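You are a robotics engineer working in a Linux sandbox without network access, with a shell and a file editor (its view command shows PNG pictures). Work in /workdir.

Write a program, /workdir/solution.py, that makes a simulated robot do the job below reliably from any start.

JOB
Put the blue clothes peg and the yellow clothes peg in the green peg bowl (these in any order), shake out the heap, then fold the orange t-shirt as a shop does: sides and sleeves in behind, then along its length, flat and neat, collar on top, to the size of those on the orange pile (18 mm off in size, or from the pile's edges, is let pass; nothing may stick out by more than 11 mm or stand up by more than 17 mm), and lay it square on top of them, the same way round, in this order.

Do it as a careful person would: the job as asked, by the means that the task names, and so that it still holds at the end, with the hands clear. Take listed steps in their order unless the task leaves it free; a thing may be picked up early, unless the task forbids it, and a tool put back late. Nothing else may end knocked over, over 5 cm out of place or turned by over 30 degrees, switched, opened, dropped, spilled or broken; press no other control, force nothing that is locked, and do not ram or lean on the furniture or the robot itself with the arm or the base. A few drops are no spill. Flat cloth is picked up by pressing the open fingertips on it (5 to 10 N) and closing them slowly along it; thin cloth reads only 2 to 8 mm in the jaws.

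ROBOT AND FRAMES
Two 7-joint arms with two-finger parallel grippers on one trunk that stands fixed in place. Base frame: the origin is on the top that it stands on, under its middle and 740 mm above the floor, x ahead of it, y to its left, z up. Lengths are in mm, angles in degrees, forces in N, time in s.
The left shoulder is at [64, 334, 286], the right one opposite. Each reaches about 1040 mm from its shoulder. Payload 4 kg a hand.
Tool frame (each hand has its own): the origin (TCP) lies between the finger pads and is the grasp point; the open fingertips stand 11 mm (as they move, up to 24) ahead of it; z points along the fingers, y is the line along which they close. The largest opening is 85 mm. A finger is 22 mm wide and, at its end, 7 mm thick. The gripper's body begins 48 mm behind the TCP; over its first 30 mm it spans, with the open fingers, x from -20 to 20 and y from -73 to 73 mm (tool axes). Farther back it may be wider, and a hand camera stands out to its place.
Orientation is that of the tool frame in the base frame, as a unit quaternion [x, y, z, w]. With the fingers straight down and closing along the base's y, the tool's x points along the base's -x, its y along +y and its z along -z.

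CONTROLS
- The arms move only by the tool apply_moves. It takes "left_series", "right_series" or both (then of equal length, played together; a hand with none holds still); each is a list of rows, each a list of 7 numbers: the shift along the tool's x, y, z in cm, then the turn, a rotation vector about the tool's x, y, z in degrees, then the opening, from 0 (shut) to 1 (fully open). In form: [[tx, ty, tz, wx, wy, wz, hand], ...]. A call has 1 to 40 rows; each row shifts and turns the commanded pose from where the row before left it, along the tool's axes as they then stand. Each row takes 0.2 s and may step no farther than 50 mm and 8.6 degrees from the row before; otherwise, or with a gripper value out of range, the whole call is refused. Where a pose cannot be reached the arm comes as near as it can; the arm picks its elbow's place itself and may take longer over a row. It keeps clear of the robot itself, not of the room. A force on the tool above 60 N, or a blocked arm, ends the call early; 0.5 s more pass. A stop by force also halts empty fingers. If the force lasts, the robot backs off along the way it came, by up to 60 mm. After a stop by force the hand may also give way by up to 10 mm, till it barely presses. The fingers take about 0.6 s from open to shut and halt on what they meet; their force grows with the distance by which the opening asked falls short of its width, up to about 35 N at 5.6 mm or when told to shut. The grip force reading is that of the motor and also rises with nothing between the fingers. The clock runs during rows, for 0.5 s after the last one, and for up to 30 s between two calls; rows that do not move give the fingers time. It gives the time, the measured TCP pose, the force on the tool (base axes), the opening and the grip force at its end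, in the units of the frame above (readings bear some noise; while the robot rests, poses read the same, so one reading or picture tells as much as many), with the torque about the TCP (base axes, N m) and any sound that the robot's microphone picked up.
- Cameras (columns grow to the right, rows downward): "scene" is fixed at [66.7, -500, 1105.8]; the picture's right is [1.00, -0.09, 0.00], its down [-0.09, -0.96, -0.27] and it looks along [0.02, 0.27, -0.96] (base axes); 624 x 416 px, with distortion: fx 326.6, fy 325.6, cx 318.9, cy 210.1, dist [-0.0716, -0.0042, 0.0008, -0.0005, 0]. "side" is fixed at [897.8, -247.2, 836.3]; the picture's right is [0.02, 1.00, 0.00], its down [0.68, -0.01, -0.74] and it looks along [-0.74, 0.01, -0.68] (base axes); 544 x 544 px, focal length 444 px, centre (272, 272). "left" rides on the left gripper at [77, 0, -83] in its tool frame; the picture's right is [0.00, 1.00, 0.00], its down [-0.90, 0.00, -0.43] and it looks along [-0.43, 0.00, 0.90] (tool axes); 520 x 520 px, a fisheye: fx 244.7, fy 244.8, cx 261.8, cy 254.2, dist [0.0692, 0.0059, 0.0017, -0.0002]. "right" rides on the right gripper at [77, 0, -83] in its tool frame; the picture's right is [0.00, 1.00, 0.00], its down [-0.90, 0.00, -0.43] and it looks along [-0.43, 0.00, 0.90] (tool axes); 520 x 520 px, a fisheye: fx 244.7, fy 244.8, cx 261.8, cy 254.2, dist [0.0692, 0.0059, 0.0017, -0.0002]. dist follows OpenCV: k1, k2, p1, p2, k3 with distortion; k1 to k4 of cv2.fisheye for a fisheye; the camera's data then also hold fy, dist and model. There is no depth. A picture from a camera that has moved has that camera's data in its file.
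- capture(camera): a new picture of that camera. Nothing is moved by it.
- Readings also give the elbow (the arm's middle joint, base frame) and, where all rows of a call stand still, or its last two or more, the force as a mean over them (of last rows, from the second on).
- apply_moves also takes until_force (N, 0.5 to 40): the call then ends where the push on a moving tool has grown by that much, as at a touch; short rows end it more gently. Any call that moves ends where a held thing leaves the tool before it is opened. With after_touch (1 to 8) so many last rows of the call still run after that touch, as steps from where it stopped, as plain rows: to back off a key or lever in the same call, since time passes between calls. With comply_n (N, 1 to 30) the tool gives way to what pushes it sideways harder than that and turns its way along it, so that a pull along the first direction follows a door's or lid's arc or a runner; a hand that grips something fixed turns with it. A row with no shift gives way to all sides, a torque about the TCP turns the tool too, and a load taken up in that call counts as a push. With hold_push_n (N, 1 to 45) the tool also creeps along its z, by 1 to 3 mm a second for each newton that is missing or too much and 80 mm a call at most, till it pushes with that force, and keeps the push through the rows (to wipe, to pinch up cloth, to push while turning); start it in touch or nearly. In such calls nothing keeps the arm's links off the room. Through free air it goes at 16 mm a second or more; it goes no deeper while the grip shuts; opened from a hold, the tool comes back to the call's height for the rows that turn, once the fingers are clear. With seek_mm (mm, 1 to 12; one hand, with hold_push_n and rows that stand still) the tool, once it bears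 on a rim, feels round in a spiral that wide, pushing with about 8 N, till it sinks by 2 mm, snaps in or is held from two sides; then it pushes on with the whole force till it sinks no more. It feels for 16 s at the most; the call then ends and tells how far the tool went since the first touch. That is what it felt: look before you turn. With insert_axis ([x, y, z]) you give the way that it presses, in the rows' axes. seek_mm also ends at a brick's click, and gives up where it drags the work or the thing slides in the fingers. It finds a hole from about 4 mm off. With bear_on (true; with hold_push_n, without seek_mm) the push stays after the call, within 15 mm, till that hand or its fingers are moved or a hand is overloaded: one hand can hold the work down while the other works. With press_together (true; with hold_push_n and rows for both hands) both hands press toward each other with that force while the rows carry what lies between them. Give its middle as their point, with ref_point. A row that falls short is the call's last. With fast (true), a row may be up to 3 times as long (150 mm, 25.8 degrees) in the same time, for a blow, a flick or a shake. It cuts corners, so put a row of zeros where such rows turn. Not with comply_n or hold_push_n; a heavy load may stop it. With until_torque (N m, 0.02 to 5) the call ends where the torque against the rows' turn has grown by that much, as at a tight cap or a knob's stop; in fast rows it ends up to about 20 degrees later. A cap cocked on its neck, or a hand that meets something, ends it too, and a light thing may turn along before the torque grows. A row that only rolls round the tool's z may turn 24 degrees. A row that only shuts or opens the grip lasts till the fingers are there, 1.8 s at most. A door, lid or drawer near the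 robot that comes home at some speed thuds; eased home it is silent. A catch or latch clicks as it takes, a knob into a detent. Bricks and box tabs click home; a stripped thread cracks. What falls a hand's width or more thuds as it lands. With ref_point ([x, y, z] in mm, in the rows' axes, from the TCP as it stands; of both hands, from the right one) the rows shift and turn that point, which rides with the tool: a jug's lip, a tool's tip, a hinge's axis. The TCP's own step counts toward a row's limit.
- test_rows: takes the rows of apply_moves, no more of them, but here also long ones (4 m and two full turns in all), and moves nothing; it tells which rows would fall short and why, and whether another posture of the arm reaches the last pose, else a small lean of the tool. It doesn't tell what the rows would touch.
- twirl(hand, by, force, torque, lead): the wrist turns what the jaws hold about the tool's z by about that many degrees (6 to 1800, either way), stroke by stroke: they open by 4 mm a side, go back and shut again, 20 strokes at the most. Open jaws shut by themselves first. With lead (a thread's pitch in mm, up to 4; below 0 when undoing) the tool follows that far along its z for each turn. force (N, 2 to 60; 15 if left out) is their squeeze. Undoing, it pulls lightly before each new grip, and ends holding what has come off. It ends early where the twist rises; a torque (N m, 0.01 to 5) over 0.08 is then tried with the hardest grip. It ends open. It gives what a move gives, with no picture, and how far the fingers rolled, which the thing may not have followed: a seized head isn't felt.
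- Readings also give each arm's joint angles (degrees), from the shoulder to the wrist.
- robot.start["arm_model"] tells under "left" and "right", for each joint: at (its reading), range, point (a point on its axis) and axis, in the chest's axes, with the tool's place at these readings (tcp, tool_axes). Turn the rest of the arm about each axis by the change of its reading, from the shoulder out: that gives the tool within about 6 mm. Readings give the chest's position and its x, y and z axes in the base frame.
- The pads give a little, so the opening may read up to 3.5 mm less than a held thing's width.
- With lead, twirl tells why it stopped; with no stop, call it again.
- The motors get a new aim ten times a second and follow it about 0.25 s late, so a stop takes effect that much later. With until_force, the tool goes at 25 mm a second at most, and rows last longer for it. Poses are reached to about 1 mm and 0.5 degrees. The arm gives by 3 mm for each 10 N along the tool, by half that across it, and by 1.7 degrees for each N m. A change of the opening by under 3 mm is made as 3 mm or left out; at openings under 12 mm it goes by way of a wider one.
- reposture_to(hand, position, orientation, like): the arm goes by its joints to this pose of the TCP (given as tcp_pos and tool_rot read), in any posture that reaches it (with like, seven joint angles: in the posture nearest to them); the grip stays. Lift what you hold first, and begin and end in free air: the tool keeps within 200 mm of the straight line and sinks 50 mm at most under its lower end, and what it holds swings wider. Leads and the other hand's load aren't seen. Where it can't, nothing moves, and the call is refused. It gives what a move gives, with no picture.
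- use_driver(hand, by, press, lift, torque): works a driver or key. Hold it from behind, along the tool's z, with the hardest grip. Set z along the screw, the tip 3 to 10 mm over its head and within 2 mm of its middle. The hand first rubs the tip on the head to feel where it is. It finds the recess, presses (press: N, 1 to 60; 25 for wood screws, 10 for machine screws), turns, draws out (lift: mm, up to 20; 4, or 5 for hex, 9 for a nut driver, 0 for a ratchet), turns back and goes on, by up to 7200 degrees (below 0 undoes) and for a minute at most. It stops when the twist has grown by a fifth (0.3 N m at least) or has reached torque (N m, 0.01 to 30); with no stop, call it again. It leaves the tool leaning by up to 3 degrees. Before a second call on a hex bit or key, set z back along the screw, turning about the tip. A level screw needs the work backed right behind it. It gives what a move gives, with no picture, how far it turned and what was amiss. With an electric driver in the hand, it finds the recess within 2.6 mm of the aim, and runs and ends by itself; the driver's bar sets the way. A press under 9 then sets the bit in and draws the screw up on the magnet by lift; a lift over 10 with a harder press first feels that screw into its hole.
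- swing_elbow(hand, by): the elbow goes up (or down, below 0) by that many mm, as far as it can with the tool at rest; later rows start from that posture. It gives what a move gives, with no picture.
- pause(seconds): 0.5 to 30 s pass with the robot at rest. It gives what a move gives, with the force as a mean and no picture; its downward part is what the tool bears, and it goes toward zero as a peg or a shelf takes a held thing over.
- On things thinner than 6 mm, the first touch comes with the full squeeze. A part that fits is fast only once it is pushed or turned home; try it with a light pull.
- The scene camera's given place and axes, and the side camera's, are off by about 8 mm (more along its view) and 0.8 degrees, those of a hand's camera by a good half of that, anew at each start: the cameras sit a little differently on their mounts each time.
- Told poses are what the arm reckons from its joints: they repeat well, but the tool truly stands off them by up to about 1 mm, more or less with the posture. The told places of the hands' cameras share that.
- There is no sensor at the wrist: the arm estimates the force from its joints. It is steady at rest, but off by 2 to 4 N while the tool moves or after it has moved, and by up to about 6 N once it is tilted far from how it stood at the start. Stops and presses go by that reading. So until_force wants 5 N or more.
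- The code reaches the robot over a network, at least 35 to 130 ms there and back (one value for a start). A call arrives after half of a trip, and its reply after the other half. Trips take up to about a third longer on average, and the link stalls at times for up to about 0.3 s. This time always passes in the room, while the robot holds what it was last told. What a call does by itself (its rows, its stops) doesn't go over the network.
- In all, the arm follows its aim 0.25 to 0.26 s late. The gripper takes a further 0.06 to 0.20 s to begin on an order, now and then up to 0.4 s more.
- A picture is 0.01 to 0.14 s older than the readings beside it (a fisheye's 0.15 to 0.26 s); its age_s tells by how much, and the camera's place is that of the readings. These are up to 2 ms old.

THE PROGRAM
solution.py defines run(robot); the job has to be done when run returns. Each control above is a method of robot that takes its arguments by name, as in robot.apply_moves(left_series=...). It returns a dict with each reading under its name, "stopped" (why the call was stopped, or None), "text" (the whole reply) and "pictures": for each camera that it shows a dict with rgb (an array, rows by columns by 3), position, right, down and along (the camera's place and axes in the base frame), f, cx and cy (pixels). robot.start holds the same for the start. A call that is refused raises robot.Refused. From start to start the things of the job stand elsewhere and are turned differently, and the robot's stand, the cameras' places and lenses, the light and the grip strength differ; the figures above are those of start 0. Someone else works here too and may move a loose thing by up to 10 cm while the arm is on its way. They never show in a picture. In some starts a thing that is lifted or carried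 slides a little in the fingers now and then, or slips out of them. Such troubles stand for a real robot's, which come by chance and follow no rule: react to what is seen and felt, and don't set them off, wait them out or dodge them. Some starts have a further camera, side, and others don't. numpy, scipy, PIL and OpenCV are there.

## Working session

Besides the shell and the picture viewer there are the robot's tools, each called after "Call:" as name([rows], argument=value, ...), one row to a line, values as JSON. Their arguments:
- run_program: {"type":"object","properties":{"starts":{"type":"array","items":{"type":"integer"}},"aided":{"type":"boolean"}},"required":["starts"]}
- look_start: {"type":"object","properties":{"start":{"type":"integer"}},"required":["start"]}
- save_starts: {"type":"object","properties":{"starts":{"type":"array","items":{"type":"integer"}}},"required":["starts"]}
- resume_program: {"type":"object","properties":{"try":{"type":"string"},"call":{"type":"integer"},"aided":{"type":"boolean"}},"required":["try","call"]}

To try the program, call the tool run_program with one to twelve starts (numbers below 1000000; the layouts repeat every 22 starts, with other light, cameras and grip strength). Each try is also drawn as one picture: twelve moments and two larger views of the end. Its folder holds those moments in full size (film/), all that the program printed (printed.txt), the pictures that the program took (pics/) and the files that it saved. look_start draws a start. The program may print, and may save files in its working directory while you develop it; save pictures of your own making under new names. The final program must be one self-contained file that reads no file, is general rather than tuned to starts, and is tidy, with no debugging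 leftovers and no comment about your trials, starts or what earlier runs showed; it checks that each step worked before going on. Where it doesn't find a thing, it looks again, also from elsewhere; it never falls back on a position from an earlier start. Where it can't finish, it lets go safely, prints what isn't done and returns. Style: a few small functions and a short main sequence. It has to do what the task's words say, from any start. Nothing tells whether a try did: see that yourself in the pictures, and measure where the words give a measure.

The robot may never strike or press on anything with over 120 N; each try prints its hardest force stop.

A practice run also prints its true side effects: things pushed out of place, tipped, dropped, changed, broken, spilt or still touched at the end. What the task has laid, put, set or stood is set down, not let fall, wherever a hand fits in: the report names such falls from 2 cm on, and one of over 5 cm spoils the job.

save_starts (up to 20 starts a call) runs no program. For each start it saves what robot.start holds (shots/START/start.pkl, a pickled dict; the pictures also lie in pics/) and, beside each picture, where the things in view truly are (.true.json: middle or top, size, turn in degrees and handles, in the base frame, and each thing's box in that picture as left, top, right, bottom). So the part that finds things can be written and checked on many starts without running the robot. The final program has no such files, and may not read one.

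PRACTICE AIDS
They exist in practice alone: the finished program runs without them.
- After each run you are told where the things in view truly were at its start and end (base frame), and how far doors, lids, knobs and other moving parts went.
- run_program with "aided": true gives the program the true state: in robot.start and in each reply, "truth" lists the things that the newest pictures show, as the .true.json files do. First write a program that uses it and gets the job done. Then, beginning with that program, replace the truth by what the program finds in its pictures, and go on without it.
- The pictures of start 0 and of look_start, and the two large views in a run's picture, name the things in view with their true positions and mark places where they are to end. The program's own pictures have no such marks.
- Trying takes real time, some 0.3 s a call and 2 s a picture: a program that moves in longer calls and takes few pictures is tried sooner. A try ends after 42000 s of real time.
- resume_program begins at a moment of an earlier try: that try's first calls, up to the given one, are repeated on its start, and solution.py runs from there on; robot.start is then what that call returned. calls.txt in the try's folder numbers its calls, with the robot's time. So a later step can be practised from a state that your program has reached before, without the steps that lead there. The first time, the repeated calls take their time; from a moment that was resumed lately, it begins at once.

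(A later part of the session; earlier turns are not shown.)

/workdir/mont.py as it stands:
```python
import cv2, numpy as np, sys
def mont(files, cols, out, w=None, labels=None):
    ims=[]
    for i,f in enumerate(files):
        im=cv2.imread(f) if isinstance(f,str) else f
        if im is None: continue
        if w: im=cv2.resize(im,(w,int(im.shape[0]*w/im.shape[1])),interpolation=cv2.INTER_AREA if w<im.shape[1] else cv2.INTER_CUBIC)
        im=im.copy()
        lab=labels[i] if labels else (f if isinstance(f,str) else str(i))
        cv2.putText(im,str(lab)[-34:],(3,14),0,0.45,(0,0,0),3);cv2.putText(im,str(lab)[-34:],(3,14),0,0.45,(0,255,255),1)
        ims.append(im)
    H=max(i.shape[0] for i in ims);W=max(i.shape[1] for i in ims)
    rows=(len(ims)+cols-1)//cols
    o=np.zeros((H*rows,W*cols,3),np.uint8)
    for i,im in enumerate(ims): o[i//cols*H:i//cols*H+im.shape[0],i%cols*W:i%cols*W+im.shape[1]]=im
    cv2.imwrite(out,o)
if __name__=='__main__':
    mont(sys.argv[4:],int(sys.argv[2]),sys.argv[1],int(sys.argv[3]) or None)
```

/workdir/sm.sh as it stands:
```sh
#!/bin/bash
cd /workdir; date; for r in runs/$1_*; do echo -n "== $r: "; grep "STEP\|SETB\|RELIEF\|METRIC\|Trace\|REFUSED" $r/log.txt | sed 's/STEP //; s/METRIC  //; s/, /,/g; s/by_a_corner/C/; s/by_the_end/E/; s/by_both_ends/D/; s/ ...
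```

View /workdir/pics/t.png

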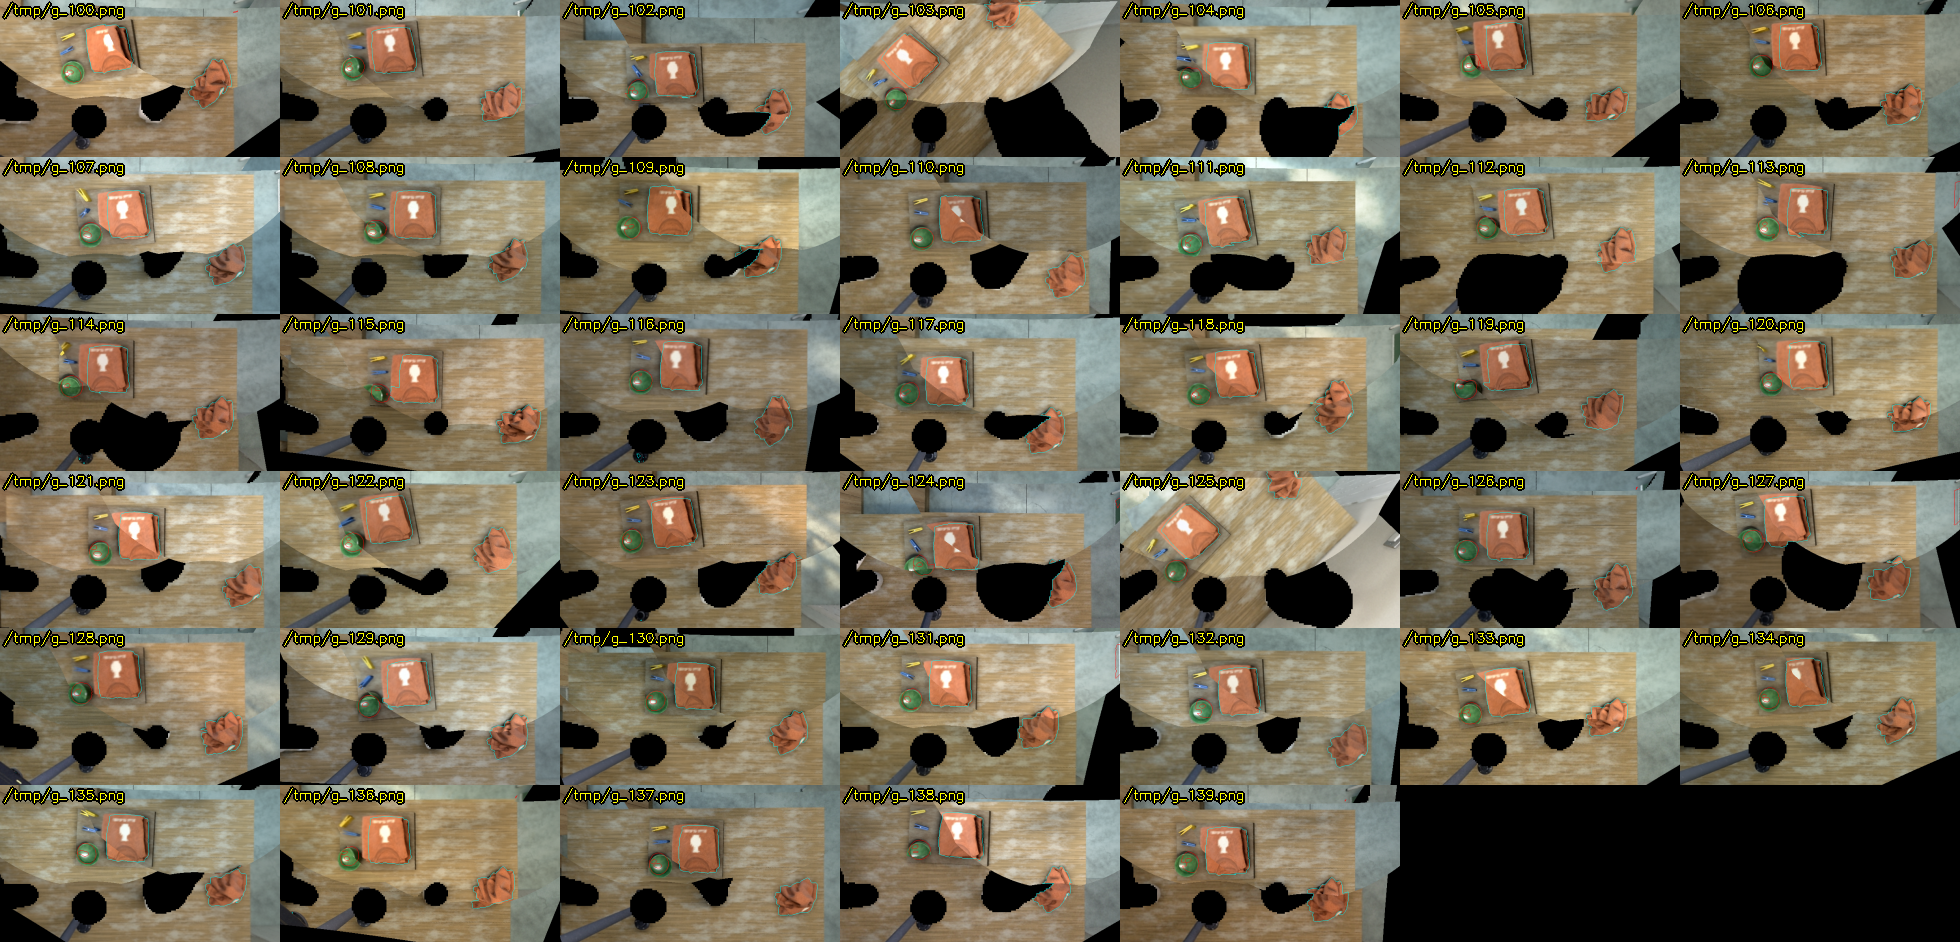

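```bash
cd /workdir && ./sm.sh 066 6 300; cat dev/util.py dev/spy.py | head -150; cat sl.py; python3 sl.py 066 061
```

```text
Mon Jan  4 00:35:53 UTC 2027
== runs/066_start22: peg peg pb pb C E E D S SETBACK Taking the shirt anew: a place is out of reach C E D S H H SETBACK Taking the shirt anew: the shirt is not in the jaws C D S C D S C E D S H SETBACK Not done: the shirt is not folded neatly on the pile (the bowl is not in sight). 
== runs/066_start24: peg peg pb pb C D S H tuck tuck lay  RELIEF 1099 [49,68,77,83,86,88] [442,397,88] fold [[110,-96],[115,99]] w 195 loose [[-117,-94],[-107,116]] w 210 hem [[-122,-56],[-114,85]] neck [-111,6] top 88.0 SETBACK Folding anew: forced clear_pile RELIEF 709 [47,68,76,83,108,112] [259,228,112] fold [[110,-96],[115,99]] w 195 loose [[-117,-94],[-107,116]] w 210 hem [[-122,-56],[-114,85]] neck [-111,6] top 88.0 C D H H tuck tuck lay  RELIEF 1068 [47,74,78,90,113,117] [455,259,117] fold [[110,-107],[122,95]] w 202 loose [[-98,-109],[-115,107]] w 216 hem [[-100,-99],[-115,84]] neck [-114,35] top 100.0 pat RELIEF 1067 [68,72,78,90,93,102] [329,233,102] fold [[110,-107],[123,94]] w 201 loose [[-98,-109],[-115,107]] w 216 hem [[-100,-99],[-115,84]] neck [-114,35] top 101.0 pat RELIEF 1123 [68,72,78,86,92,110] [329,210,110] fold [[108,-108],[122,94]] w 202 loose [[-99,-110],[-116,107]] w 217 hem [[-100,-100],[-116,84]] neck [-115,35] top 98.0 SETBACK Folding anew: the shirt does not lie neatly on the pile clear_pile RELIEF 709 [68,71,78,86,102,102] [259,355,102] fold [[108,-108],[122,94]] w 202 loose [[-99,-110],[-116,107]] w 217 hem [[-100,-100],[-116,84]] neck [-115,35] top 98.0 C D H tuck tuck lay  SETBACK Folding anew: the shirt does not lie folded on the pile clear_pile RELIEF 719 [69,71,75,83,89,89] [373,227,89] fold [[106,-91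],[126,92]] w 183 loose [[-84,-134],[-84,124]] w 258 hem [[-108,-89],[-109,50]] neck [-112,16] top 91.0 C E E D S H tuck tuck lay  RELIEF 1146 [61,70,76,81,90,99] [363,217,99] fold [[107,-103],[129,96]] w 199 loose [[-109,-105],[-100,123]] w 228 hem [[-111,-56],[-108,91]] neck [-105,27] top 90.0 pat RELIEF 1122 [61,70,76,81,87,88] [411,407,88] fold [[111,-98],[129,96]] w 194 loose [[-108,-106],[-100,123]] w 229 hem [[-111,-56],[-108,91]] neck [-104,26] top 87.0 pb pb 
== runs/066_start27: SETBACK Not done: the pegs are not in the bowl and the shirt is not folded neatly on the pile (the pile is not in sight). 
== runs/066_start29: peg peg pb pb C D S H tuck tuck lay  RELIEF 1053 [62,71,79,85,89,91] [414,222,91] fold [[117,-91],[121,90]] w 181 loose [[-110,-110],[-107,115]] w 225 hem [[-116,-71],[-115,80]] neck [-111,8] top 89.0 SETBACK Folding anew: forced clear_pile RELIEF 711 [64,71,77,82,83,86] [410,230,86] fold [[117,-91],[121,90]] w 181 loose [[-110,-110],[-107,115]] w 225 hem [[-116,-71],[-115,80]] neck [-111,8] top 89.0 C E E D S H tuck tuck lay  RELIEF 1073 [69,73,77,86,94,95] [269,401,95] fold [[114,-102],[120,98]] w 200 loose [[-110,-100],[-105,111]] w 211 hem [[-115,-49],[-108,79]] neck [-104,5] top 93.0 pat RELIEF 1037 [67,73,77,85,91,94] [401,396,94] fold [[114,-101],[120,100]] w 201 loose [[-110,-99],[-100,111]] w 210 hem [[-115,-48],[-108,79]] neck [-105,6] top 88.0 pat RELIEF 1035 [52,73,77,85,88,88] [365,221,88] fold [[114,-101],[122,101]] w 202 loose [[-110,-99],[-101,110]] w 209 hem [[-114,-48],[-107,81]] neck [-103,7] top 88.0 pb pb 
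== runs/066_start30: peg peg pb pb C D S H tuck tuck lay  RELIEF 1103 [66,75,78,84,93,112] [233,391,112] fold [[112,-97],[122,91]] w 188 loose [[-116,-104],[-106,109]] w 213 hem [[-121,-65],[-107,56]] neck [-114,11] top 98.0 pat RELIEF 1138 [64,73,78,81,85,96] [389,217,96] fold [[112,-97],[122,91]] w 188 loose [[-117,-104],[-105,111]] w 215 hem [[-121,-65],[-107,56]] neck [-114,11] top 87.0 SETBACK Folding anew: forced clear_pile RELIEF 709 [64,75,79,81,84,84] [310,267,84] fold [[112,-97],[122,91]] w 188 loose [[-117,-104],[-105,111]] w 215 hem [[-121,-65],[-107,56]] neck [-114,11] top 87.0 C E E D S H H tuck tuck lay  RELIEF 1143 [62,68,75,86,96,98] [231,223,98] fold [[110,-94],[121,101]] w 195 loose [[-96,-102],[-106,120]] w 222 hem [[-97,-68],[-111,97]] neck [-109,14] top 96.0 pat RELIEF 1133 [62,68,75,86,90,90] [393,219,90] fold [[109,-94],[121,101]] w 195 loose [[-97,-101],[-106,120]] w 221 hem [[-97,-71],[-111,97]] neck [-109,15] top 90.0 pat RELIEF 1137 [62,68,75,84,86,87] [430,218,87] fold [[109,-96],[121,101]] w 197 loose [[-97,-101],[-106,120]] w 221 hem [[-96,-73],[-111,97]] neck [-109,15] top 87.0 pb pb 
== runs/066_start37: peg SETBACK Taking the peg anew: the blue peg is not in the jaws peg 46 reposture_to REFUSED it found no way there; nothing moved peg SETBACK Taking the peg anew: the blue peg is not in sight SETBACK Taking the peg anew: the blue peg is not in sight SETBACK Taking the peg anew: the blue peg is not in sight SETBACK Taking the peg anew: the blue peg is not in sight SETBACK Taking the peg anew: the blue peg is not in sight SETBACK Taking the peg anew: the blue peg is not in sight SETBACK Taking the peg anew: the blue peg is not in sight SETBACK Taking the peg anew: the blue peg is not in sight SETBACK Taking the peg anew: the blue peg is not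 in sight SETBACK Not done: the pegs are not in the bowl and the shirt is not folded neatly on the pile (a peg does not get into the bowl). 

def B(b): return None if b is None else f"{I(b.middle)} ax{b.axis:.1f} {I(b.size)}"
def logged(name,fmt=B):
    f=globals()[name]
    def g(*a,**k):
        r=f(*a,**k); log('   >',name,fmt(r)); return r
    globals()[name]=g
for _n in ('find_table','find_pile','find_bowl','find_peg'): logged(_n)
def tell(spy):
    for k,t in spy.things.items():
        if 'yaw' in t: log('   TRUE',k,I(t['centre']),t['yaw'],t['tilt'])
def guarded(f):
    def run(robot):
        try: f(robot)
        except Exception: log(traceback.format_exc())
    return run
def keep(eyes):
    json.dump({k:v.tolist() for k,v in eyes.mounts.items()},open('mounts.json','w'))
    json.dump([eyes.table.middle.tolist(),eyes.table.axis,eyes.table.size.tolist()],open('table.json','w'))
NSHOT=[0]
def shot(views,mask=None,pts=(),text='',lines=()):
    acc=0;w=0
    for v in views:
        c,s=v.top(4); k=s[...,None]*(1 if v.camera in HANDS else 1e-3); acc=acc+(np.exp(c)-4)*k; w=w+k
    im=np.ascontiguousarray(np.clip(acc/(w+1e-9),0,255).astype(np.uint8)[::-1,::-1,::-1])
    px=lambda p:(int(round(GRID.shape[1]-1-(p[1]-GRID[0,0,1])/CELL)),int(round(GRID.shape[0]-1-(p[0]-GRID[0,0,0])/CELL)))
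    if mask is not None: im[(mask&~ndimage.binary_erosion(mask))[::-1,::-1]]=(255,255,0)
    for P in lines: cv2.polylines(im,[np.array([px(p) for p in P])],True,(0,255,0),1,cv2.LINE_AA)
    for p in pts: cv2.circle(im,px(p),5,(255,0,0),2)
    t=SPY[0].things.get('orange t-shirt')
    if t:
        for p,l in zip(t['own_corners']+[t['neck']],'hHSsN'): u,v=px(p); cv2.putText(im,l,(u-5,v+5),0,.5,(0,0,0),2)
        text+=f" open {t['lies_open']} top {t['top_z']:.0f}"
    im=im[110:480,150:830].copy(); NSHOT[0]+=1
    cv2.putText(im,f"{SPY[0].n}: {text}",(3,362),0,.6,(0,0,0),4);cv2.putText(im,f"{SPY[0].n}: {text}",(3,362),0,.6,(255,255,255),1)
    cv2.imwrite(f'v{NSHOT[0]:02d}.png',im)
    if mask is not None: np.savez_compressed(f'm{NSHOT[0]:02d}.npz',mask=mask,truth=json.dumps(t),n=SPY[0].n,text=text)
def pegs(rig,eyes):
    for c,o in (('blue',-13),('yellow',13)):
        for k in range(4):
            try:
                if stow_peg(rig,eyes,c,o): break
            except Setback as e:
                log('SETBACK',e); eyes.latest=eyes.look_round()
def old_eyes(rig):
    e=Eyes.__new__(Eyes); e.rig=rig; e.mounts={k:np.array(v) for k,v in MOUNTS.items()}
    e.table=Box(np.array(TABLE[0]),TABLE[1],np.array(TABLE[2])); e.top=e.table.holds(GRID,10); keep(e); return e
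def corners(b): return [b.point(i*b.size[0]/2,j*b.size[1]/2) for i,j in((1,1),(1,-1),(-1,-1),(-1,1))]
def profile(rig,eyes,p,hand='right',az=90,dist=300,z=170):
    rig.one([[Step(at(at(p,0)-dist*toward(az),z),aim(az,-48,180),85)],[Step(at(at(p,0)-dist*toward(az),z-70),aim(az,-25,0),85)]][1:],[hand]); rig.wait(.5); eyes.snap(hand)
_fs=find_shirt
def find_shirt(V,free):
    r=_fs(V,free)
    if r is not None:
        m,w=r; h=hem_heading(m); s=outline(m,-90 if h is None else h-180)
        log('SHIRT',h,B(s),'print',area(w),I(s.local(GRID[w].mean(0))) if w.any() else ''); shot(V,m,[],f'{LAST[0]} hem {h} {I(s.size)}',[corners(s)])
    return r
LAST=['']
def named(name):
    f=globals()[name]
    def g(*a,**k):
        log('STEP',name); LAST[0]=name[-7:]; return f(*a,**k)
    globals()[name]=g
for _n in ('by_a_corner','by_the_end','by_both_ends','by_the_sleeves','by_the_hem','tuck','lay_on_pile'): named(_n)
def side(rig):
    try: rig.robot.capture(camera='side')
    except Exception: pass
def close_shot(views,p,height,name,lines=()):
    g=np.stack(np.meshgrid(np.arange(170,-170,-.7)+p[0],np.arange(170,-170,-.7)+p[1],indexing='ij'),-1); ims=[]
    for v in views:
        if v.camera not in HANDS: continue
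        c,r=v.pixels(np.dstack([g,np.full(g.shape[:2],height)])); im=np.ascontiguousarray(cv2.remap(v.rgb,c,r,cv2.INTER_CUBIC).clip(0,255).astype(np.uint8)[...,::-1])
        px=lambda q:(int((170+p[1]-q[1])/.7),int((170+p[0]-q[0])/.7))
        for P in lines: cv2.polylines(im,[np.array([px(q) for q in P])],True,(0,255,0),1,cv2.LINE_AA)
        t=SPY[0].things.get('orange t-shirt')
        if t:
            for q in t['corners']: cv2.circle(im,px(q),3,(255,0,0),-1)
            for q,l in zip(t['own_corners']+[t['neck']],'hHSsN'): u,w=px(q); cv2.putText(im,l,(u-5,w+5),0,.5,(0,0,0),2)
            cv2.putText(im,f"top {t['top_z']}",(5,478),0,.6,(255,255,255),2)
        ims.append(im)
    cv2.imwrite(name+'.png',np.hstack(ims))
def true_pile(spy):
    t=spy.things.get('folded orange t-shirt')
    return [corners(Box(vec(*t['centre']),t['yaw']-90,vec(244,215)))] if t else []
def stepwise(rig,ways,cuts,pace):
    for a,b in zip(cuts,cuts[1:]):
        carry(rig,part(ways,a,b),pace); side(rig)
def resumed(robot):
    rig,spy=begin(robot); eyes=old_eyes(rig); b=BENCH
    pile=Box(vec(*b[3]),b[4],vec(*b[5]))
    return rig,spy,eyes,pile,Bench(eyes.top&~pile.holds(GRID,15),vec(*b[0]),b[1],b[2])
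def metrics(tag=''):
    T=SPY[0].things; t=T['orange t-shirt']; p=T['folded orange t-shirt']; b=Box(vec(*p['centre']),p['yaw']-90,None)
    c=b.local(np.array(t['corners'])); c=c[np.argsort(c[:,0])]; lo=c[:2][np.argsort(c[:2,1])]; hi=c[2:][np.argsort(c[2:,1])]
    log('METRIC',tag,'fold',I(hi),'w',I(np.ptp(hi[:,1])),'loose',I(lo),'w',I(np.ptp(lo[:,1])),'hem',I(b.local(np.array(t['own_corners'][:2]))),'neck',I(b.local(np.array(t['neck']))),'top',t['top_z'])


MODEL={'left': {'at': [46.03, 36.11, 3.66, 42.81, -2.17, 101.08, 136.5], 'range': [[-175.0, 175.0], [-126.0, 126.0], [-175.0, 175.0], [2.0, 145.0], [-175.0, 175.0], [-117.0, 117.0], [-175.0, 175.0]], 'point': [[60.0, 330.0, -128.3], [63.9, 333.7, 0.0], [154.5, 248.9, 170.0], [236.3, 155.0, 339.7], [380.3, 9.6, 379.7], [455.6, -62.0, 400.2], [455.6, -62.2, 232.7]], 'axis': [[0.0, 0.0, -1.0], [0.7197, 0.6943, 0.0], [0.4092, -0.4241, 0.8079], [0.6824, 0.7301, 0.0376], [0.7118, -0.6753, 0.193], [0.6882, 0.7255, 0.0004], [0.0009, -0.0003, -1.0]], 'slides': [False, False, False, False, False, False, False], 'tcp': [455.8, -62.2, 90.7], 'tool_axes': [[-1.0, -0.0002, -0.0009], [-0.0002, 1.0, -0.0003], [0.0009, -0.0003, -1.0]]}, 'right': {'at': [-4.93, 27.28, 40.69, 75.53, -17.42, 83.31, -135.69], 'range': [[-175.0, 175.0], [-126.0, 126.0], [-175.0, 175.0], [2.0, 145.0], [-175.0, 175.0], [-117.0, 117.0], [-175.0, 175.0]], 'point': [[60.0, -330.0, -128.3], [59.5, -335.4, 0.0], [155.0, -350.0, 187.0], [255.2, -353.8, 372.1], [407.3, -494.1, 346.4], [482.6, -567.6, 334.2], [482.8, -567.9, 166.8]], 'axis': [[0.0, 0.0, 1.0], [0.0859, 0.9963, 0.0], [-0.4566, 0.0394, -0.8888], [0.6425, 0.7057, -0.2988], [-0.71, 0.6948, 0.1144], [0.6993, 0.7148, -0.0014], [-0.0006, 0.0025, 1.0]], 'slides': [False, False, False, False, False, False,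 False], 'tcp': [482.9, -568.2, 24.7], 'tool_axes': [[-1.0, 0.0011, -0.0006], [0.0011, 1.0, -0.0025], [0.0006, -0.0025, -1.0]]}}
import time, json, traceback
def log(*a):
    with open("log.txt","a") as f: print(*a,file=f)
def I(v): return np.round(np.asarray(v,float)).astype(int).tolist()
class Spy:
    def __init__(s,robot):
        s.r=robot; s.start=dict(robot.start); s.start.setdefault('arm_model',MODEL); s.Refused=robot.Refused; s.t0=time.time(); s.n=0; s.last=s.start; s.things={}; s.note(s.start)
    def note(s,r,quiet=False):
        for t in r.get('truth') or []:
            if t['name']=='folded orange t-shirt' and t['centre'][2]<30: continue
            s.things[t['name']]=t
            if t['name']=='orange t-shirt':
                line=f"      T {I(t['own_corners'])} neck {I(t['neck'])} open {t['lies_open']} top {t['top_z']} C{I(np.array(t['corners'])[:,:2])}".replace(', ',',')
                if line!=s.__dict__.get("line") and not quiet: log(line)
                s.line=line
    def __getattr__(s,name):
        def call(**kw):
            s.n+=1
            try: r=getattr(s.r,name)(**kw)
            except s.Refused as e: log(s.n,name,'REFUSED',e); raise
            if name=='test_rows': return r
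            r={**{k:v for k,v in s.last.items() if k not in('truth','arm_model')},**r}; s.last=r
            hs=[h for h in HANDS if h+'_series' in kw or kw.get('hand')==h]
            log(f"{s.n} [{r['clock']:.0f}|{time.time()-s.t0:.0f}] {name[:5]} {kw.get('camera','')}",(r['stopped'] or '')[:90],*[f"{h[0].upper()}{I(r[h+'_tcp_pos'])} o{r[h+'_opening']} F{I(r[h+'_contact_force'])} q{I(r[h+'_joint angles'])}".replace(', ',',') for h in hs])
            s.note(r,name=="capture")
            with open('texts.txt','a') as f: print(s.n,name,[l for l in r.get('text','').split('\n') if not l.startswith(('left_','right_','chest','clock'))],file=f)
            if name=='capture':
                with open('caps.jsonl','a') as f: print(json.dumps({'n':s.n,'camera':kw['camera'],**{k:v for k,v in r.items() if k not in('pictures','text')}},default=lambda o:np.asarray(o).tolist()),file=f)
            return r
        return call
_plan=Rig.plan
def plan_logged(self,hand,ways,*a,**k):
    t=time.process_time(); p=_plan(self,hand,ways,*a,**k)
    log('   plan',hand,'room %.2f'%p.room,'way',[i for i,w in enumerate(ways) if w is p.way],'of',len(ways),'cpu %.2f'%(time.process_time()-t)); return p
Rig.plan=plan_logged
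SPY=[]
def begin(robot):
    spy=Spy(robot); rig=Rig(spy); SPY.append(spy)
    for h in HANDS:
        if rig.opening(h)<16: rig.asked[h]=0.
    return rig,spy
import sys,re,glob,json,numpy as np
for r in sorted(sum([glob.glob(f'/workdir/runs/{a}*') for a in sys.argv[1:]],[])):
    L=open(r+'/log.txt').read().split('\n')
    def T(l):
        m=re.match(r'\s+T (\S+) neck (\S+) open \S+ top (\S+) C(\S+)',l); return [np.array(json.loads(g)) for g in m.groups()]
    for i,l in enumerate(L):
        if l=='STEP lay_on_pile':
            sh=[x for x in L[:i] if x.startswith('SHIRT')]; t0=T([x for x in L[:i] if ' T [' in x][-1])
            k=[j for j in range(i) if L[j]=='STEP tuck'][-2]; tf=T([x for x in L[:k] if ' T [' in x][-1])
            j=next(j for j in range(i+1,len(L)) if L[j].startswith('STEP')); seg=L[i:j]; t1=T([x for x in seg if ' T [' in x][-1])
            o=[re.findall(r' o(\d\.\d) ',x) for x in seg]; o=[x for x in o if len(x)==2]
            c=t0[3]; c=c[np.argsort(c[:,1])]
            print(r[-7:],'flat',tf[0][2:,0]-tf[1][0],tf[0][2:,2],'strip',sh[-1].split('] ')[1].split('[')[1],'sh',np.sort(c[:2,0])-t0[1][0],'hemw',np.ptp(c[2:,0]),'tips2,1',(t0[0][2:,0]-t0[1][0])*[1,-1],'z',t0[0][2:,2],'top',t0[2],'->',(t1[0][2:,1]-t1[1][1])*[-1,1],'/'.join(o[0]),'/'.join(o[-1]))
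start13 flat [-156  166] [1 1] strip 492, 210 sh [-90 107] hemw 203 tips2,1 [ 46 -19] z [ 5 10] top 25.0 -> [8 5] 7.0/6.7 6.7/5.1
start14 flat [-210  120] [   1 -147] strip 490, 206 sh [-108   80] hemw 204 tips2,1 [ 8 44] z [5 1] top 26.0 -> [20  5] 6.8/6.0 5.2/4.7
start18 flat [-175  163] [1 1] strip 493, 208 sh [-107  101] hemw 208 tips2,1 [39 51] z [5 1] top 22.0 -> [  0 -24] 6.0/3.6 6.0/3.6
start20 flat [-173  170] [7 1] strip 490, 203 sh [-109   92] hemw 206 tips2,1 [33 55] z [11  2] top 21.0 -> [-2  0] 7.6/5.6 6.4/3.6
start23 flat [-158  174] [ 1 -3] strip 493, 200 sh [-104   95] hemw 201 tips2,1 [54 56] z [5 2] top 20.0 -> [ 29 -12] 7.3/5.9 5.9/5.0
start24 flat [-174  152] [1 2] strip 490, 208 sh [-91  91] hemw 212 tips2,1 [ 37 -75] z [10 16] top 25.0 -> [ 19 -58] 7.9/8.4 6.4/6.4
start24 flat [-161  149] [1 8] strip 481, 214 sh [-73  94] hemw 213 tips2,1 [ 49 -55] z [14  1] top 50.0 -> [  55 -138] 5.5/6.8 4.4/5.9
start24 flat [-202  147] [2 1] strip 484, 204 sh [-111   79] hemw 205 tips2,1 [37 27] z [ 5 13] top 26.0 -> [ 41 -62] 6.4/4.4 5.9/3.5
start24 flat [-159  181] [1 1] strip 489, 206 sh [-91 104] hemw 217 tips2,1 [59 23] z [4 8] top 23.0 -> [ 37 -15] 6.4/8.8 5.9/7.7
start29 flat [-158  173] [8 3] strip 491, 202 sh [-89  89] hemw 217 tips2,1 [51 -3] z [12 15] top 25.0 -> [18 13] 6.4/6.4 6.0/4.8
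start29 flat [-193  158] [   7 -110] strip 489, 207 sh [-93  85] hemw 218 tips2,1 [40 -3] z [ 9 14] top 24.0 -> [-10  10] 6.9/6.0 6.9/5.2
start30 flat [-176  171] [7 3] strip 492, 201 sh [-89  89] hemw 207 tips2,1 [ 45 -21] z [10 14] top 25.0 -> [15  0] 6.0/6.4 4.8/5.2
start30 flat [-264  189] [  8 -87] strip 484, 208 sh [-94  91] hemw 210 tips2,1 [45 -3] z [ 6 14] top 34.0 -> [19  4] 6.8/4.4 6.0/4.4
```

View /workdir/pics/t.png

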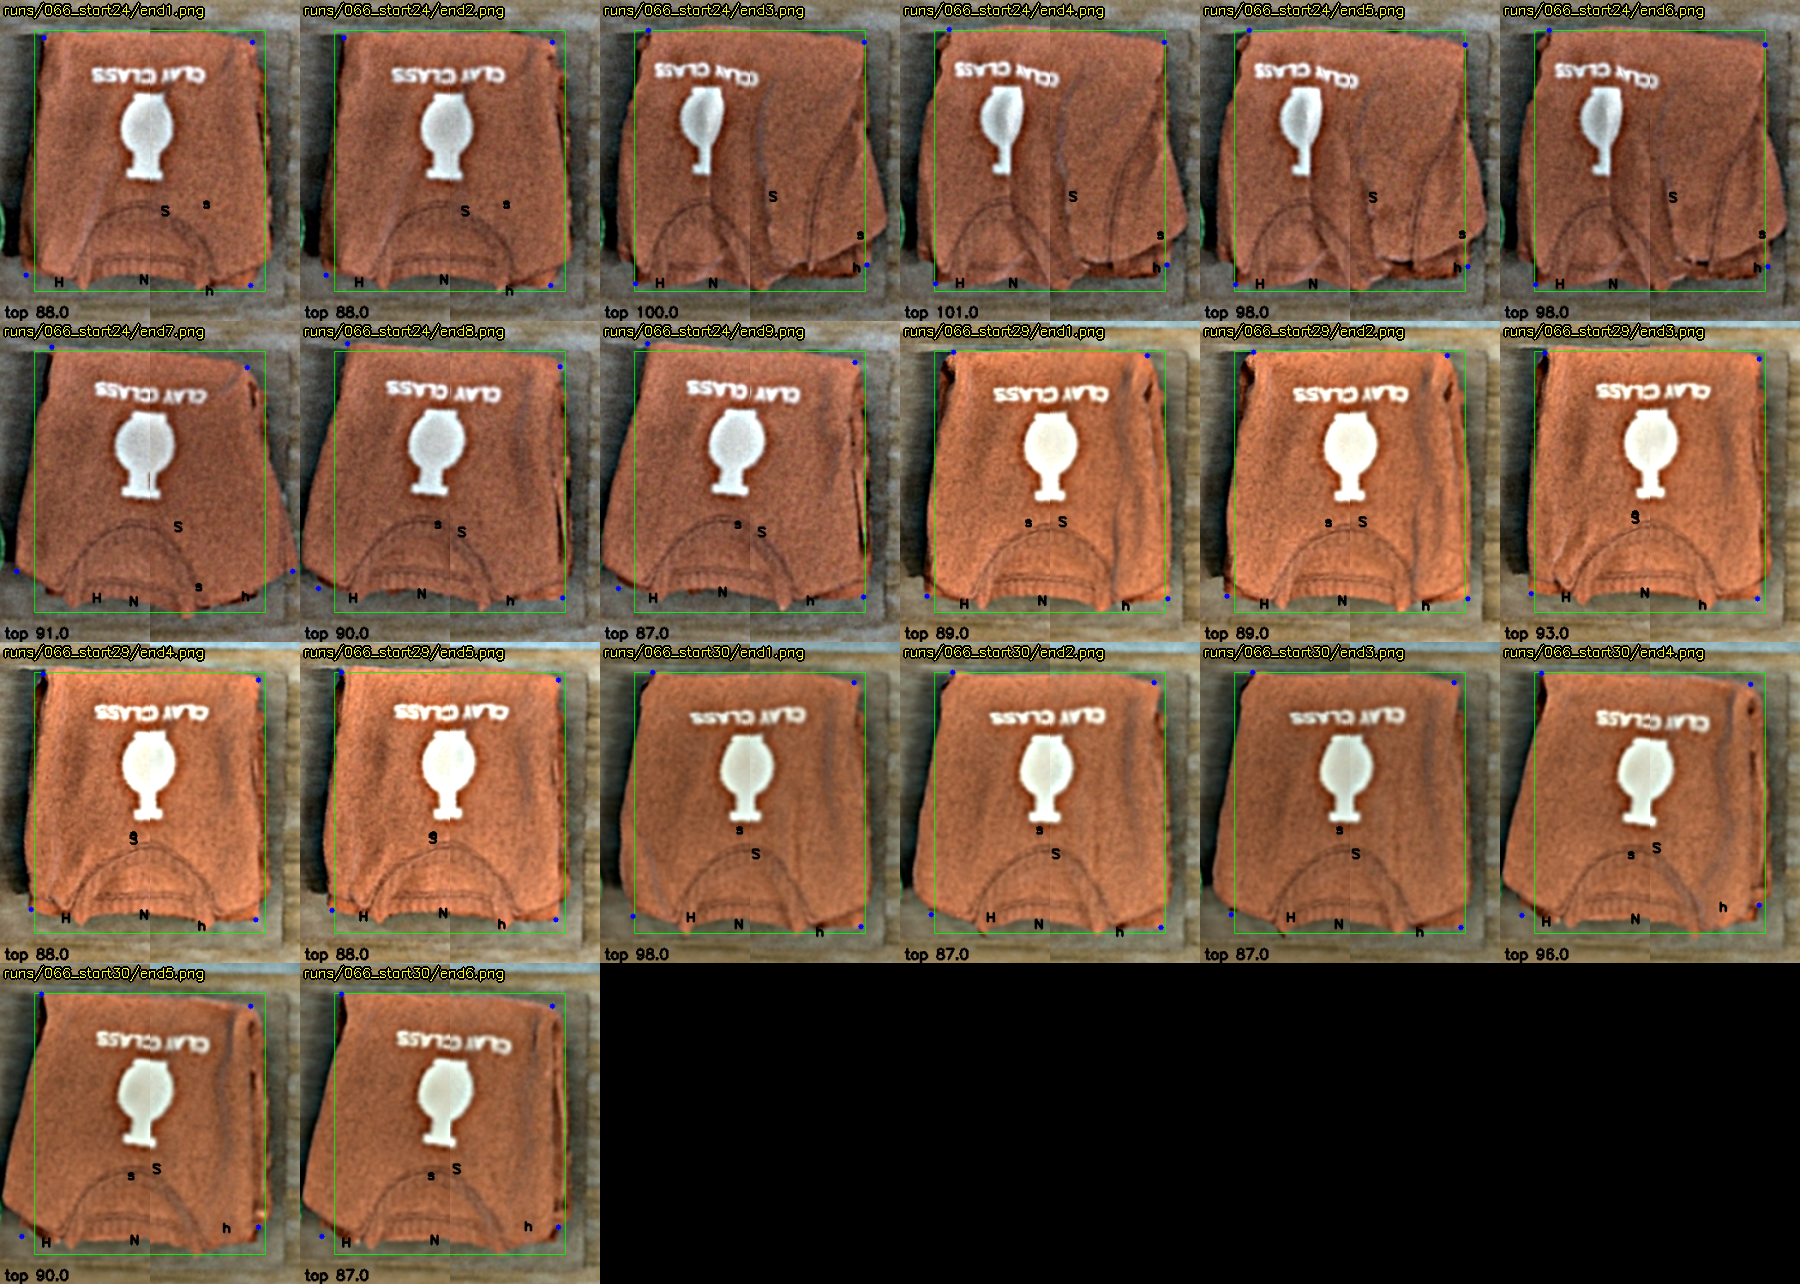

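```bash
cd /workdir && ls -tr dev | tr '\n' ' '; ls runs | tr '\n' ' '; ls *.md *.txt 2>/dev/null; for r in runs/0[2-6]*; do f=$r/solution.py; [ -f $f ] && echo "$r: $(awk '/^def run\(robot\)/{s=""} {s=s" "$0} END{print s}' $f | tr -s ' ' | cut -c17-330)"; done | awk '!s[substr($0,20)]++' | tail -42
```

```text
e1.py kin.py lib0.py e2.py model.py e3.py e4.py e5.py e6.py e7.py e8.py e9.py e10.py e11.py e12.py e13.py e14.py spy.py e15.py e16.py e17.py e18.py e19.py e20.py e22.py e21.py util.py e23.py lay.py lab.py all.py twice.py cur.py 003_start0 004_start0 004_start1 004_start2 004_start3 005_start0 005_start1 005_start2 005_start3 005_start4 005_start5 005_start6 005_start7 006_start0 006_start2 006_start3 007_start2 008_start2 009_start2 010_start0 011_start2 012_start2 013_start2 014_start2 015_start2 016_start2 017_start2 018_start2 019_start2 020_start2 021_start2 022_start2 023_start2 024_start2 025_start2 026_start2 027_start2 028_start2 029_start2 030_start2 031_start2 032_start2 033_start2 034_start2 035_start2 036_start0 036_start1 036_start14 036_start15 036_start19 036_start2 036_start3 036_start4 036_start5 036_start6 036_start7 036_start9 037_start0 037_start1 037_start14 037_start4 037_start5 037_start7 038_start0 038_start1 038_start2 038_start3 038_start4 038_start5 039_start0 039_start1 039_start2 039_start3 039_start4 039_start5 040_start0 040_start1 040_start2 040_start3 040_start4 040_start5 041_start4 042_start0 042_start1 042_start2 042_start3 042_start4 042_start5 043_start11 043_start21 043_start6 043_start7 043_start8 043_start9 044_start4 045_start4 046_start4 047_start4 048_start4 049_start4 050_start4 052_start10 052_start12 052_start14 052_start15 052_start16 052_start17 053_start17 054_start17 055_start17 056_start17 057_start17 058_start17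 059_start17 060_start17 061_start13 061_start14 061_start15 061_start18 061_start20 061_start23 062_start20 063_start20 064_start20 065_start20 066_start22 066_start24 066_start27 066_start29 066_start30 066_start37 runs/022_start2:  rig,spy=begin(robot) c=(358,-127);az=-93 W=ways(pair(c,70,az,90,0,44),pair(c,12,az,90,0,44),pair(c,2,az,90,0,44),pair(c,2,az,90,0,0),pair(c,250,az,91),pair((330,50),330,-45,91,5),pair((225,219),310,1,91,20),pair((440,223),85,1,91,20),pair((462,223),62,1,91,20)) w=rig.ready({'left':[W['left']],'right':[W['right']
runs/023_start2:  rig,spy=begin(robot) az=-93 rig.move(ways(pair((363,-20),195,az,91)),pace=30) looks(rig) rig.move(ways(pair((358,-100),115,az,91,10)),pace=30) looks(rig) rig.move(ways(pair((353,-215),25,az,91,10),pair((350,-260),8,az,91,10)),pace=30) rig.move(ways(pair((350,-264),12,az,91,10,36),pair((350,-280),70,az,91,10,40))
runs/024_start2:  rig,spy=begin(robot) az=-93 for y,z in ((10,200),(10,212),(10,222),(-20,222),(-50,212),(-90,175),(-150,110),(-60,220),(-60,300)): rig.move(ways(pair((400,y),z,az,91)),pace=30); rig.look('left') looks(rig)
runs/025_start2:  rig,spy=begin(robot) tuck(rig,{'left':(466,66),'right':(417,-335)},{'left':aim(-90,-90),'right':turn(vec(0,1,0),5)@aim(90,-90)},-1) views(rig) tuck(rig,{'left':(280,70),'right':(271,-335)},{'left':aim(-90,-90),'right':turn(vec(0,1,0),12)@aim(90,-90)},1) views(rig) c=(358,-127);az=-93 W=ways(pair(c,70,az,80,0,44)
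runs/026_start2:  rig,spy=begin(robot) c=(358,-133);az=-93;H=86;o=60 W=ways(pair(c,70,az,H,0,o),pair(c,12,az,H,0,o),pair(c,2,az,H,0,o),pair(c,3,az,H,0,0),pair(c,250,az,H),pair((330,50),330,-45,H,5),pair((215,219),300,1,H,20),pair((425,222),85,1,H,20),pair((445,222),66,1,H,20)) w=rig.ready({'left':[W['left']],'right':[W['right']]}
runs/027_start2:  rig,spy=begin(robot) tuck(rig,{'left':(455,70),'right':(421,-335)},{'left':aim(-90,-90),'right':turn(vec(0,1,0),5)@aim(90,-90)},-1,185) tuck(rig,{'left':(295,76),'right':(268,-335)},{'left':aim(-90,-90),'right':turn(vec(0,1,0),12)@aim(90,-90)},1,170) views(rig) c=(358,-128);az=-93;H=80;o=50 W=ways(pair(c,70,az,H
runs/028_start2:  rig,spy=begin(robot) Y=vec(0,1,0) R0={'left':aim(-90,-90),'right':aim(90,-90)} P={'left':(535,22),'right':(486,-328)} ppinch(rig,P,R0) over(rig,P,{'left':(398,30),'right':(402,-324)},R0,{h:turn(Y,-12)@R0[h] for h in R0}) views(rig) R0={'left':aim(-90,-90),'right':aim(90,-90)} rig.move({h:[Step(tip(p,50,R0[h],40)
runs/029_start2:  rig,spy=begin(robot) Y=vec(0,1,0) R0={'left':aim(-90,-90),'right':aim(90,-90)} P={'left':(472,-25)} ppinch(rig,P,R0,o=30) over(rig,P,{'left':(315,-20)},R0,R0,zend=20,flat=.7) rig.move({h:[Step(tip(p,50,R0[h],10),R0[h],14),Step(tip(p,10,R0[h],10)),Step(tip(p,4,R0[h],10),rows=2),Step(tip(p+d,4,R0[h],10),rows=4),St
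runs/030_start2:  rig,spy=begin(robot) Y=vec(0,1,0) R0={'left':aim(-90,-90),'right':turn(Y,6)@aim(90,-90)} P={'left':vec(205,-22),'right':vec(262,-343)} ppinch(rig,P,R0) over(rig,P,{'left':(400,-22),'right':(345,-343)},R0,{h:turn(Y,15)@R0[h] for h in R0},zend=18) views(rig) az=90;H=85;c=410 B=[bar((c,-343),70,az,H,0,40),bar((c,-3
runs/031_start2:  rig,spy=begin(robot) az=-93;H=86;d=toward(az)[:2] c=vec(348,-277) rig.move({'right':[Step(vec(480,-400,300))]}) w=barpinch(rig,c,az,H,[bar(c-70*d,95,az,H),bar(c,30,az,H),bar(c+12*d,12,az,H,rows=2),bar(c+20*d,20,az,H,0,36,2),bar(c+25*d,70,az,H,0,40,2)]) play(rig,w,0,1,pace=40);rig.look('side');play(rig,w,1,3,pace
runs/032_start2:  rig,spy=begin(robot) az=85;H=90;d=toward(az)[:2] c=vec(352,-300) rig.move({'left':[Step(vec(330,0,300)),Step(vec(480,-100,300))],'right':[Step(vec(430,-450,300)),Step(vec(330,-450,300))]}) w=barpinch(rig,c,az,H,[bar(c-60*d,200,az,H,15),bar((350,-50),260,135,H),bar((465,221),240,181,H,-10),bar((440,221),195,181,H
runs/033_start2:  rig,spy=begin(robot) az=-93;H=64;d=toward(az)[:2] c=vec(358,-128) w=barpinch(rig,c,az,H,[bar(c,250,az,H),bar((330,50),310,-45,H,5),bar((225,219),290,1,H,20),bar((425,222),85,1,H,20),bar((443,222),68,1,H,20),bar((449,222),70,1,H,20,36,2),bar((470,222),120,1,H,15,40,3),bar((370,222),300,1,H,5,60,3)],o=50,z=1) play
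runs/034_start2:  rig,spy=begin(robot) az=-93;H=64 pose(rig,[bar((358,-128),60,az,H)],10) pose(rig,[bar((390,-100),150,-80,H+2)],25) c=(430,0) pose(rig,[bar((400,-80),260,-70,H+2),bar(c,280,0,H+2)],25);looks(rig) pose(rig,[bar(c,280,0,H+2)],45);looks(rig) pose(rig,[bar(c,280,0,H-15)],25);looks(rig) pose(rig,[bar(c,280,0,H+5)],4);
runs/035_start2:  rig,spy=begin(robot) az=-93;H=65;S=20 pose(rig,[bar((358,-128),90,az,H)],S) pose(rig,[bar((370,-110),250,-85,H),bar((340,50),310,-40,H,5),bar((235,219),290,1,H,20)],S);looks(rig) pose(rig,[bar((228,219),265,1,H,20),bar((385,221),125,1,H,20)],S,30) pose(rig,[bar((428,222),85,1,H,20),bar((446,222),68,1,H,20)],4,30
runs/036_start0:  rig,spy=begin(robot) for L,R in (((400,250),(330,-600)),((335,40),(335,-200))): rig.ready({'left':[over_spot(rig,'left',L)],'right':[over_spot(rig,'right',R)]}) rig.wait(.5) rig.look('left');rig.look('right') if L[1]>100: rig.look('scene')
runs/036_start14:  rig,spy=begin(robot) for L,R in (((400,250),(330,-600)),((335,40),(335,-200))): rig.ready({'left':[over_spot(rig,'left',L)],'right':[over_spot(rig,'right',R)]}) rig.wait(.5) rig.look('left');rig.look('right') if L[1]>100: rig.look('scene')
runs/037_start0:  rig,spy=begin(robot) eyes=Eyes(rig); keep(eyes) pile=find_pile(eyes.latest,eyes.top) for c,o in (('blue',-13),('yellow',13)): for k in range(4): try: if stow_peg(rig,eyes,c,o): break except Setback as e: log('SETBACK',e); eyes.latest=eyes.look_round() tell(spy) home=pile.middle pile=slide_board(rig,eyes,pile,vec
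runs/037_start14:  rig,spy=begin(robot) eyes=Eyes(rig); keep(eyes) pile=find_pile(eyes.latest,eyes.top) for c,o in (('blue',-13),('yellow',13)): for k in range(4): try: if stow_peg(rig,eyes,c,o): break except Setback as e: log('SETBACK',e); eyes.latest=eyes.look_round() tell(spy) home=pile.middle pile=slide_board(rig,eyes,pile,vec
runs/038_start0:  rig,spy=begin(robot) eyes=Eyes(rig); keep(eyes) pile=find_pile(eyes.latest,eyes.top) pile=slide_board(rig,eyes,pile,vec(max(pile.middle[0],325),304,0)); tell(spy) free=eyes.top&~pile.holds(GRID,15) edge=eyes.table.middle[0]+eyes.table.size[0]/2 V=eyes.look_round(); m,w=find_shirt(V,free); p=at(GRID[m].mean(0),0)
runs/040_start0:  rig,spy=begin(robot) eyes=Eyes(rig); keep(eyes) pile=find_pile(eyes.latest,eyes.top) pile=slide_board(rig,eyes,pile,vec(max(pile.middle[0],325),304,0)); tell(spy) free=eyes.top&~pile.holds(GRID,15) edge=eyes.table.middle[0]+eyes.table.size[0]/2 V=eyes.look_round(); m,w=find_shirt(V,free); c=at(GRID[m].mean(0),0)
runs/041_start4:  rig,spy=begin(robot); eyes=old_eyes(rig) pile=find_pile(eyes.look_at((335,300)),near(vec(335,310),200)) free=eyes.top&~pile.holds(GRID,15) def see(t): V=eyes.look_at((340,-65)); m,w=find_shirt(V,free); s=outline(m,-90); log('SHIRT',B(s),'print',I(s.local(GRID[w].mean(0)))); shot(V,m,[],t,[corners(s)]); return s 
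runs/042_start0:  rig,spy=begin(robot) eyes=Eyes(rig); keep(eyes) pile=find_pile(eyes.latest,eyes.top) pile=slide_board(rig,eyes,pile,vec(max(pile.middle[0],325),304,0)); tell(spy) edge=eyes.table.middle[0]+eyes.table.size[0]/2 bench=Bench(eyes.top&~pile.holds(GRID,15),min(edge-171,345),min(edge-50,480),pile.middle[1]-160) shirt=
runs/043_start11:  rig,spy=begin(robot) eyes=Eyes(rig); keep(eyes) pile=find_pile(eyes.latest,eyes.top) pile=slide_board(rig,eyes,pile,vec(max(pile.middle[0],325),304,0)); tell(spy) edge=eyes.table.middle[0]+eyes.table.size[0]/2 bench=Bench(eyes.top&~pile.holds(GRID,15),min(edge-171,345),min(edge-50,480),pile.middle[1]-160) shirt=
runs/044_start4:  rig,spy=begin(robot); eyes=old_eyes(rig) pile=Box(vec(340,312,48),0,vec(230,205)) edge=eyes.table.middle[0]+eyes.table.size[0]/2 bench=Bench(eyes.top&~pile.holds(GRID,15),min(edge-171,345),min(edge-50,480),pile.middle[1]-160) fling_inward(rig,bench,vec(180,7,0),vec(523,-7,0),330) m,_=see_shirt(eyes,bench); by_th
runs/045_start4:  rig,spy=begin(robot); eyes=old_eyes(rig) pile=Box(vec(340,311,49),0.2,vec(229,210)) edge=eyes.table.middle[0]+eyes.table.size[0]/2 bench=Bench(eyes.top&~pile.holds(GRID,15),min(edge-171,345),min(edge-50,480),pile.middle[1]-160) m,_=see_shirt(eyes,bench); strip=outline(m,-90) if abs(strip.size[1]-212)>10 or abs(s
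runs/046_start4:  rig,spy,eyes,pile,bench=resumed(robot) strip=Box(vec(335,-57,0),-90.4,vec(488,212)) fold_length(rig,strip) V=eyes.look_at((335,50)); m=blobs(cloth(V,14)&bench.free,0)[0]; packet=squared(m,90,0); log('PACKET',B(packet)); close_shot(V,packet.middle,14,'packet',[corners(packet)]); side(rig) lay2(rig,packet,pile) V=
runs/047_start4:  rig,spy,eyes,pile,bench=resumed(robot) strip=Box(vec(335,-57,0),-90.4,vec(488,212)) lay(rig,strip,pile) V=eyes.look_at(pile.middle); find_pile(V,near(pile.middle,250)); close_shot(V,pile.middle,68,'end',true_pile(spy)); tell(spy); side(rig)
runs/049_start4:  rig,spy,eyes,pile,bench=resumed(robot) strip=Box(vec(335,-57,0),-90.4,vec(488,212)) lay(rig,strip,pile,*ARGS) V=eyes.look_at(pile.middle); find_pile(V,near(pile.middle,250)); close_shot(V,pile.middle,68,'end',true_pile(spy)); tell(spy); side(rig) ARGS=(74,12,20,30,18)
runs/050_start4:  rig,spy,eyes,pile,bench=resumed(robot) strip=Box(vec(335,-57,0),-90.4,vec(488,212)) lay(rig,strip,pile,*ARGS) V=eyes.look_at(pile.middle); find_pile(V,near(pile.middle,250)); close_shot(V,pile.middle,68,'end',true_pile(spy)); tell(spy); side(rig) ARGS=(55,18,26,30,0)
runs/052_start10:  spy=Spy(robot); SPY.append(spy); _run(spy); tell(spy)
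runs/053_start17:  trial(robot,*S17,10,55,18,[(-112,255,30,32,55),(-112,222,30,32,55),(39,87,22,32,55),(86,40,20,32,55),(104,20,20,18,57)])
runs/054_start17:  trial(robot,*S17,0,55,18,[(-125,245,30,22,55),(-40,222,30,22,55),(29,183,30,22,55),(81,121,25,22,55),(101,60,20,20,55),(104,20,20,18,56)])
runs/055_start17:  trial(robot,*S17,2,78,12,[(-145,245,30,22,76),(-70,222,30,22,76),(-5,160,30,22,76),(42,95,25,22,76),(84,42,20,18,78),(102,20,20,12,80)])
runs/056_start17:  trial(robot,*S17,4,52,18,[(-145,245,30,26,52),(-70,222,30,26,52),(-5,160,30,26,52),(42,95,25,22,52),(84,44,20,10,54),(102,20,20,10,55)])
runs/057_start17:  trial(robot,*S17,11,52,18,[(-145,250,30,27,52),(-70,226,30,27,52,3),(-5,160,30,24,52,8),(42,95,25,20,52,12),(84,44,20,12,54,10),(100,20,20,12,55)])
runs/058_start17:  rig,spy,eyes,_,bench=resumed(robot); strip,pile=S17 grip = Bar(strip.point(11, 0), 0, strip.axis + 180, 52, 0, 18) facing = grip.facing + wrapped(pile.axis +1.5 - grip.facing); s=27;h=52 route = [grip._replace(height=90), grip._replace(height=260, splay=s, half=h), Bar(grip.middle + vec(30, -20, 0), 290, (grip.f
runs/060_start17:  rig,spy,eyes,_,bench=resumed(robot); pile=S17[1] squeeze(rig,pile,-58,3,98,10); see(rig,eyes,pile)
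runs/061_start13:  spy=Spy(robot); SPY.append(spy); _run(spy); tell(spy) def close_two(V,name): T=SPY[0].things; p=T['folded orange t-shirt']; b=Box(at(p['centre'],0),p['yaw']-90,vec(244,215)); t=T['orange t-shirt'] a,c=np.meshgrid(np.arange(150,-150,-.8),np.arange(140,-140,-.8),indexing='ij'); P=b.point(a[...,None],c[...,None])+7
runs/062_start20:  rig,spy,eyes,pile,bench=resumed(robot); strip=S20 grip=Bar(strip.point(4,0),0,strip.axis+180,68,0,14); ahead=toward(grip.facing) route=[grip._replace(middle=grip.middle+a*ahead,height=z,lean=l) for a,z,l in ((20,70,0),(120,140,10),(240,160,20),(340,150,25),(420,110,25),(474,68,20))] ways=pinch(rig,begin_bars(rig
runs/063_start20:  trial(robot,S20,5,62,10,[(-145,248,30,10,63),(-70,224,30,10,63),(-5,160,30,10,63),(42,95,25,10,63),(84,44,20,10,63),(102,20,20,10,64)],cuts=(1,2,4,6,7,8))
runs/064_start20:  trial(robot,S20,3,56,12,[(-150,250,30,14,57),(-140,200,30,14,57),(-65,190,30,14,57),(10,150,30,14,57),(55,95,30,14,57),(74,36,30,12,57),(108,22,25,12,58)],cuts=(6,8,9,10))
runs/065_start20:  trial(robot,S20,3,54,12,[(-150,250,30,30,55),(-140,200,30,30,55),(-65,190,30,30,55),(10,150,30,30,55),(55,95,30,28,55),(74,36,25,22,56),(104,22,25,12,57)],cuts=(4,))
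```

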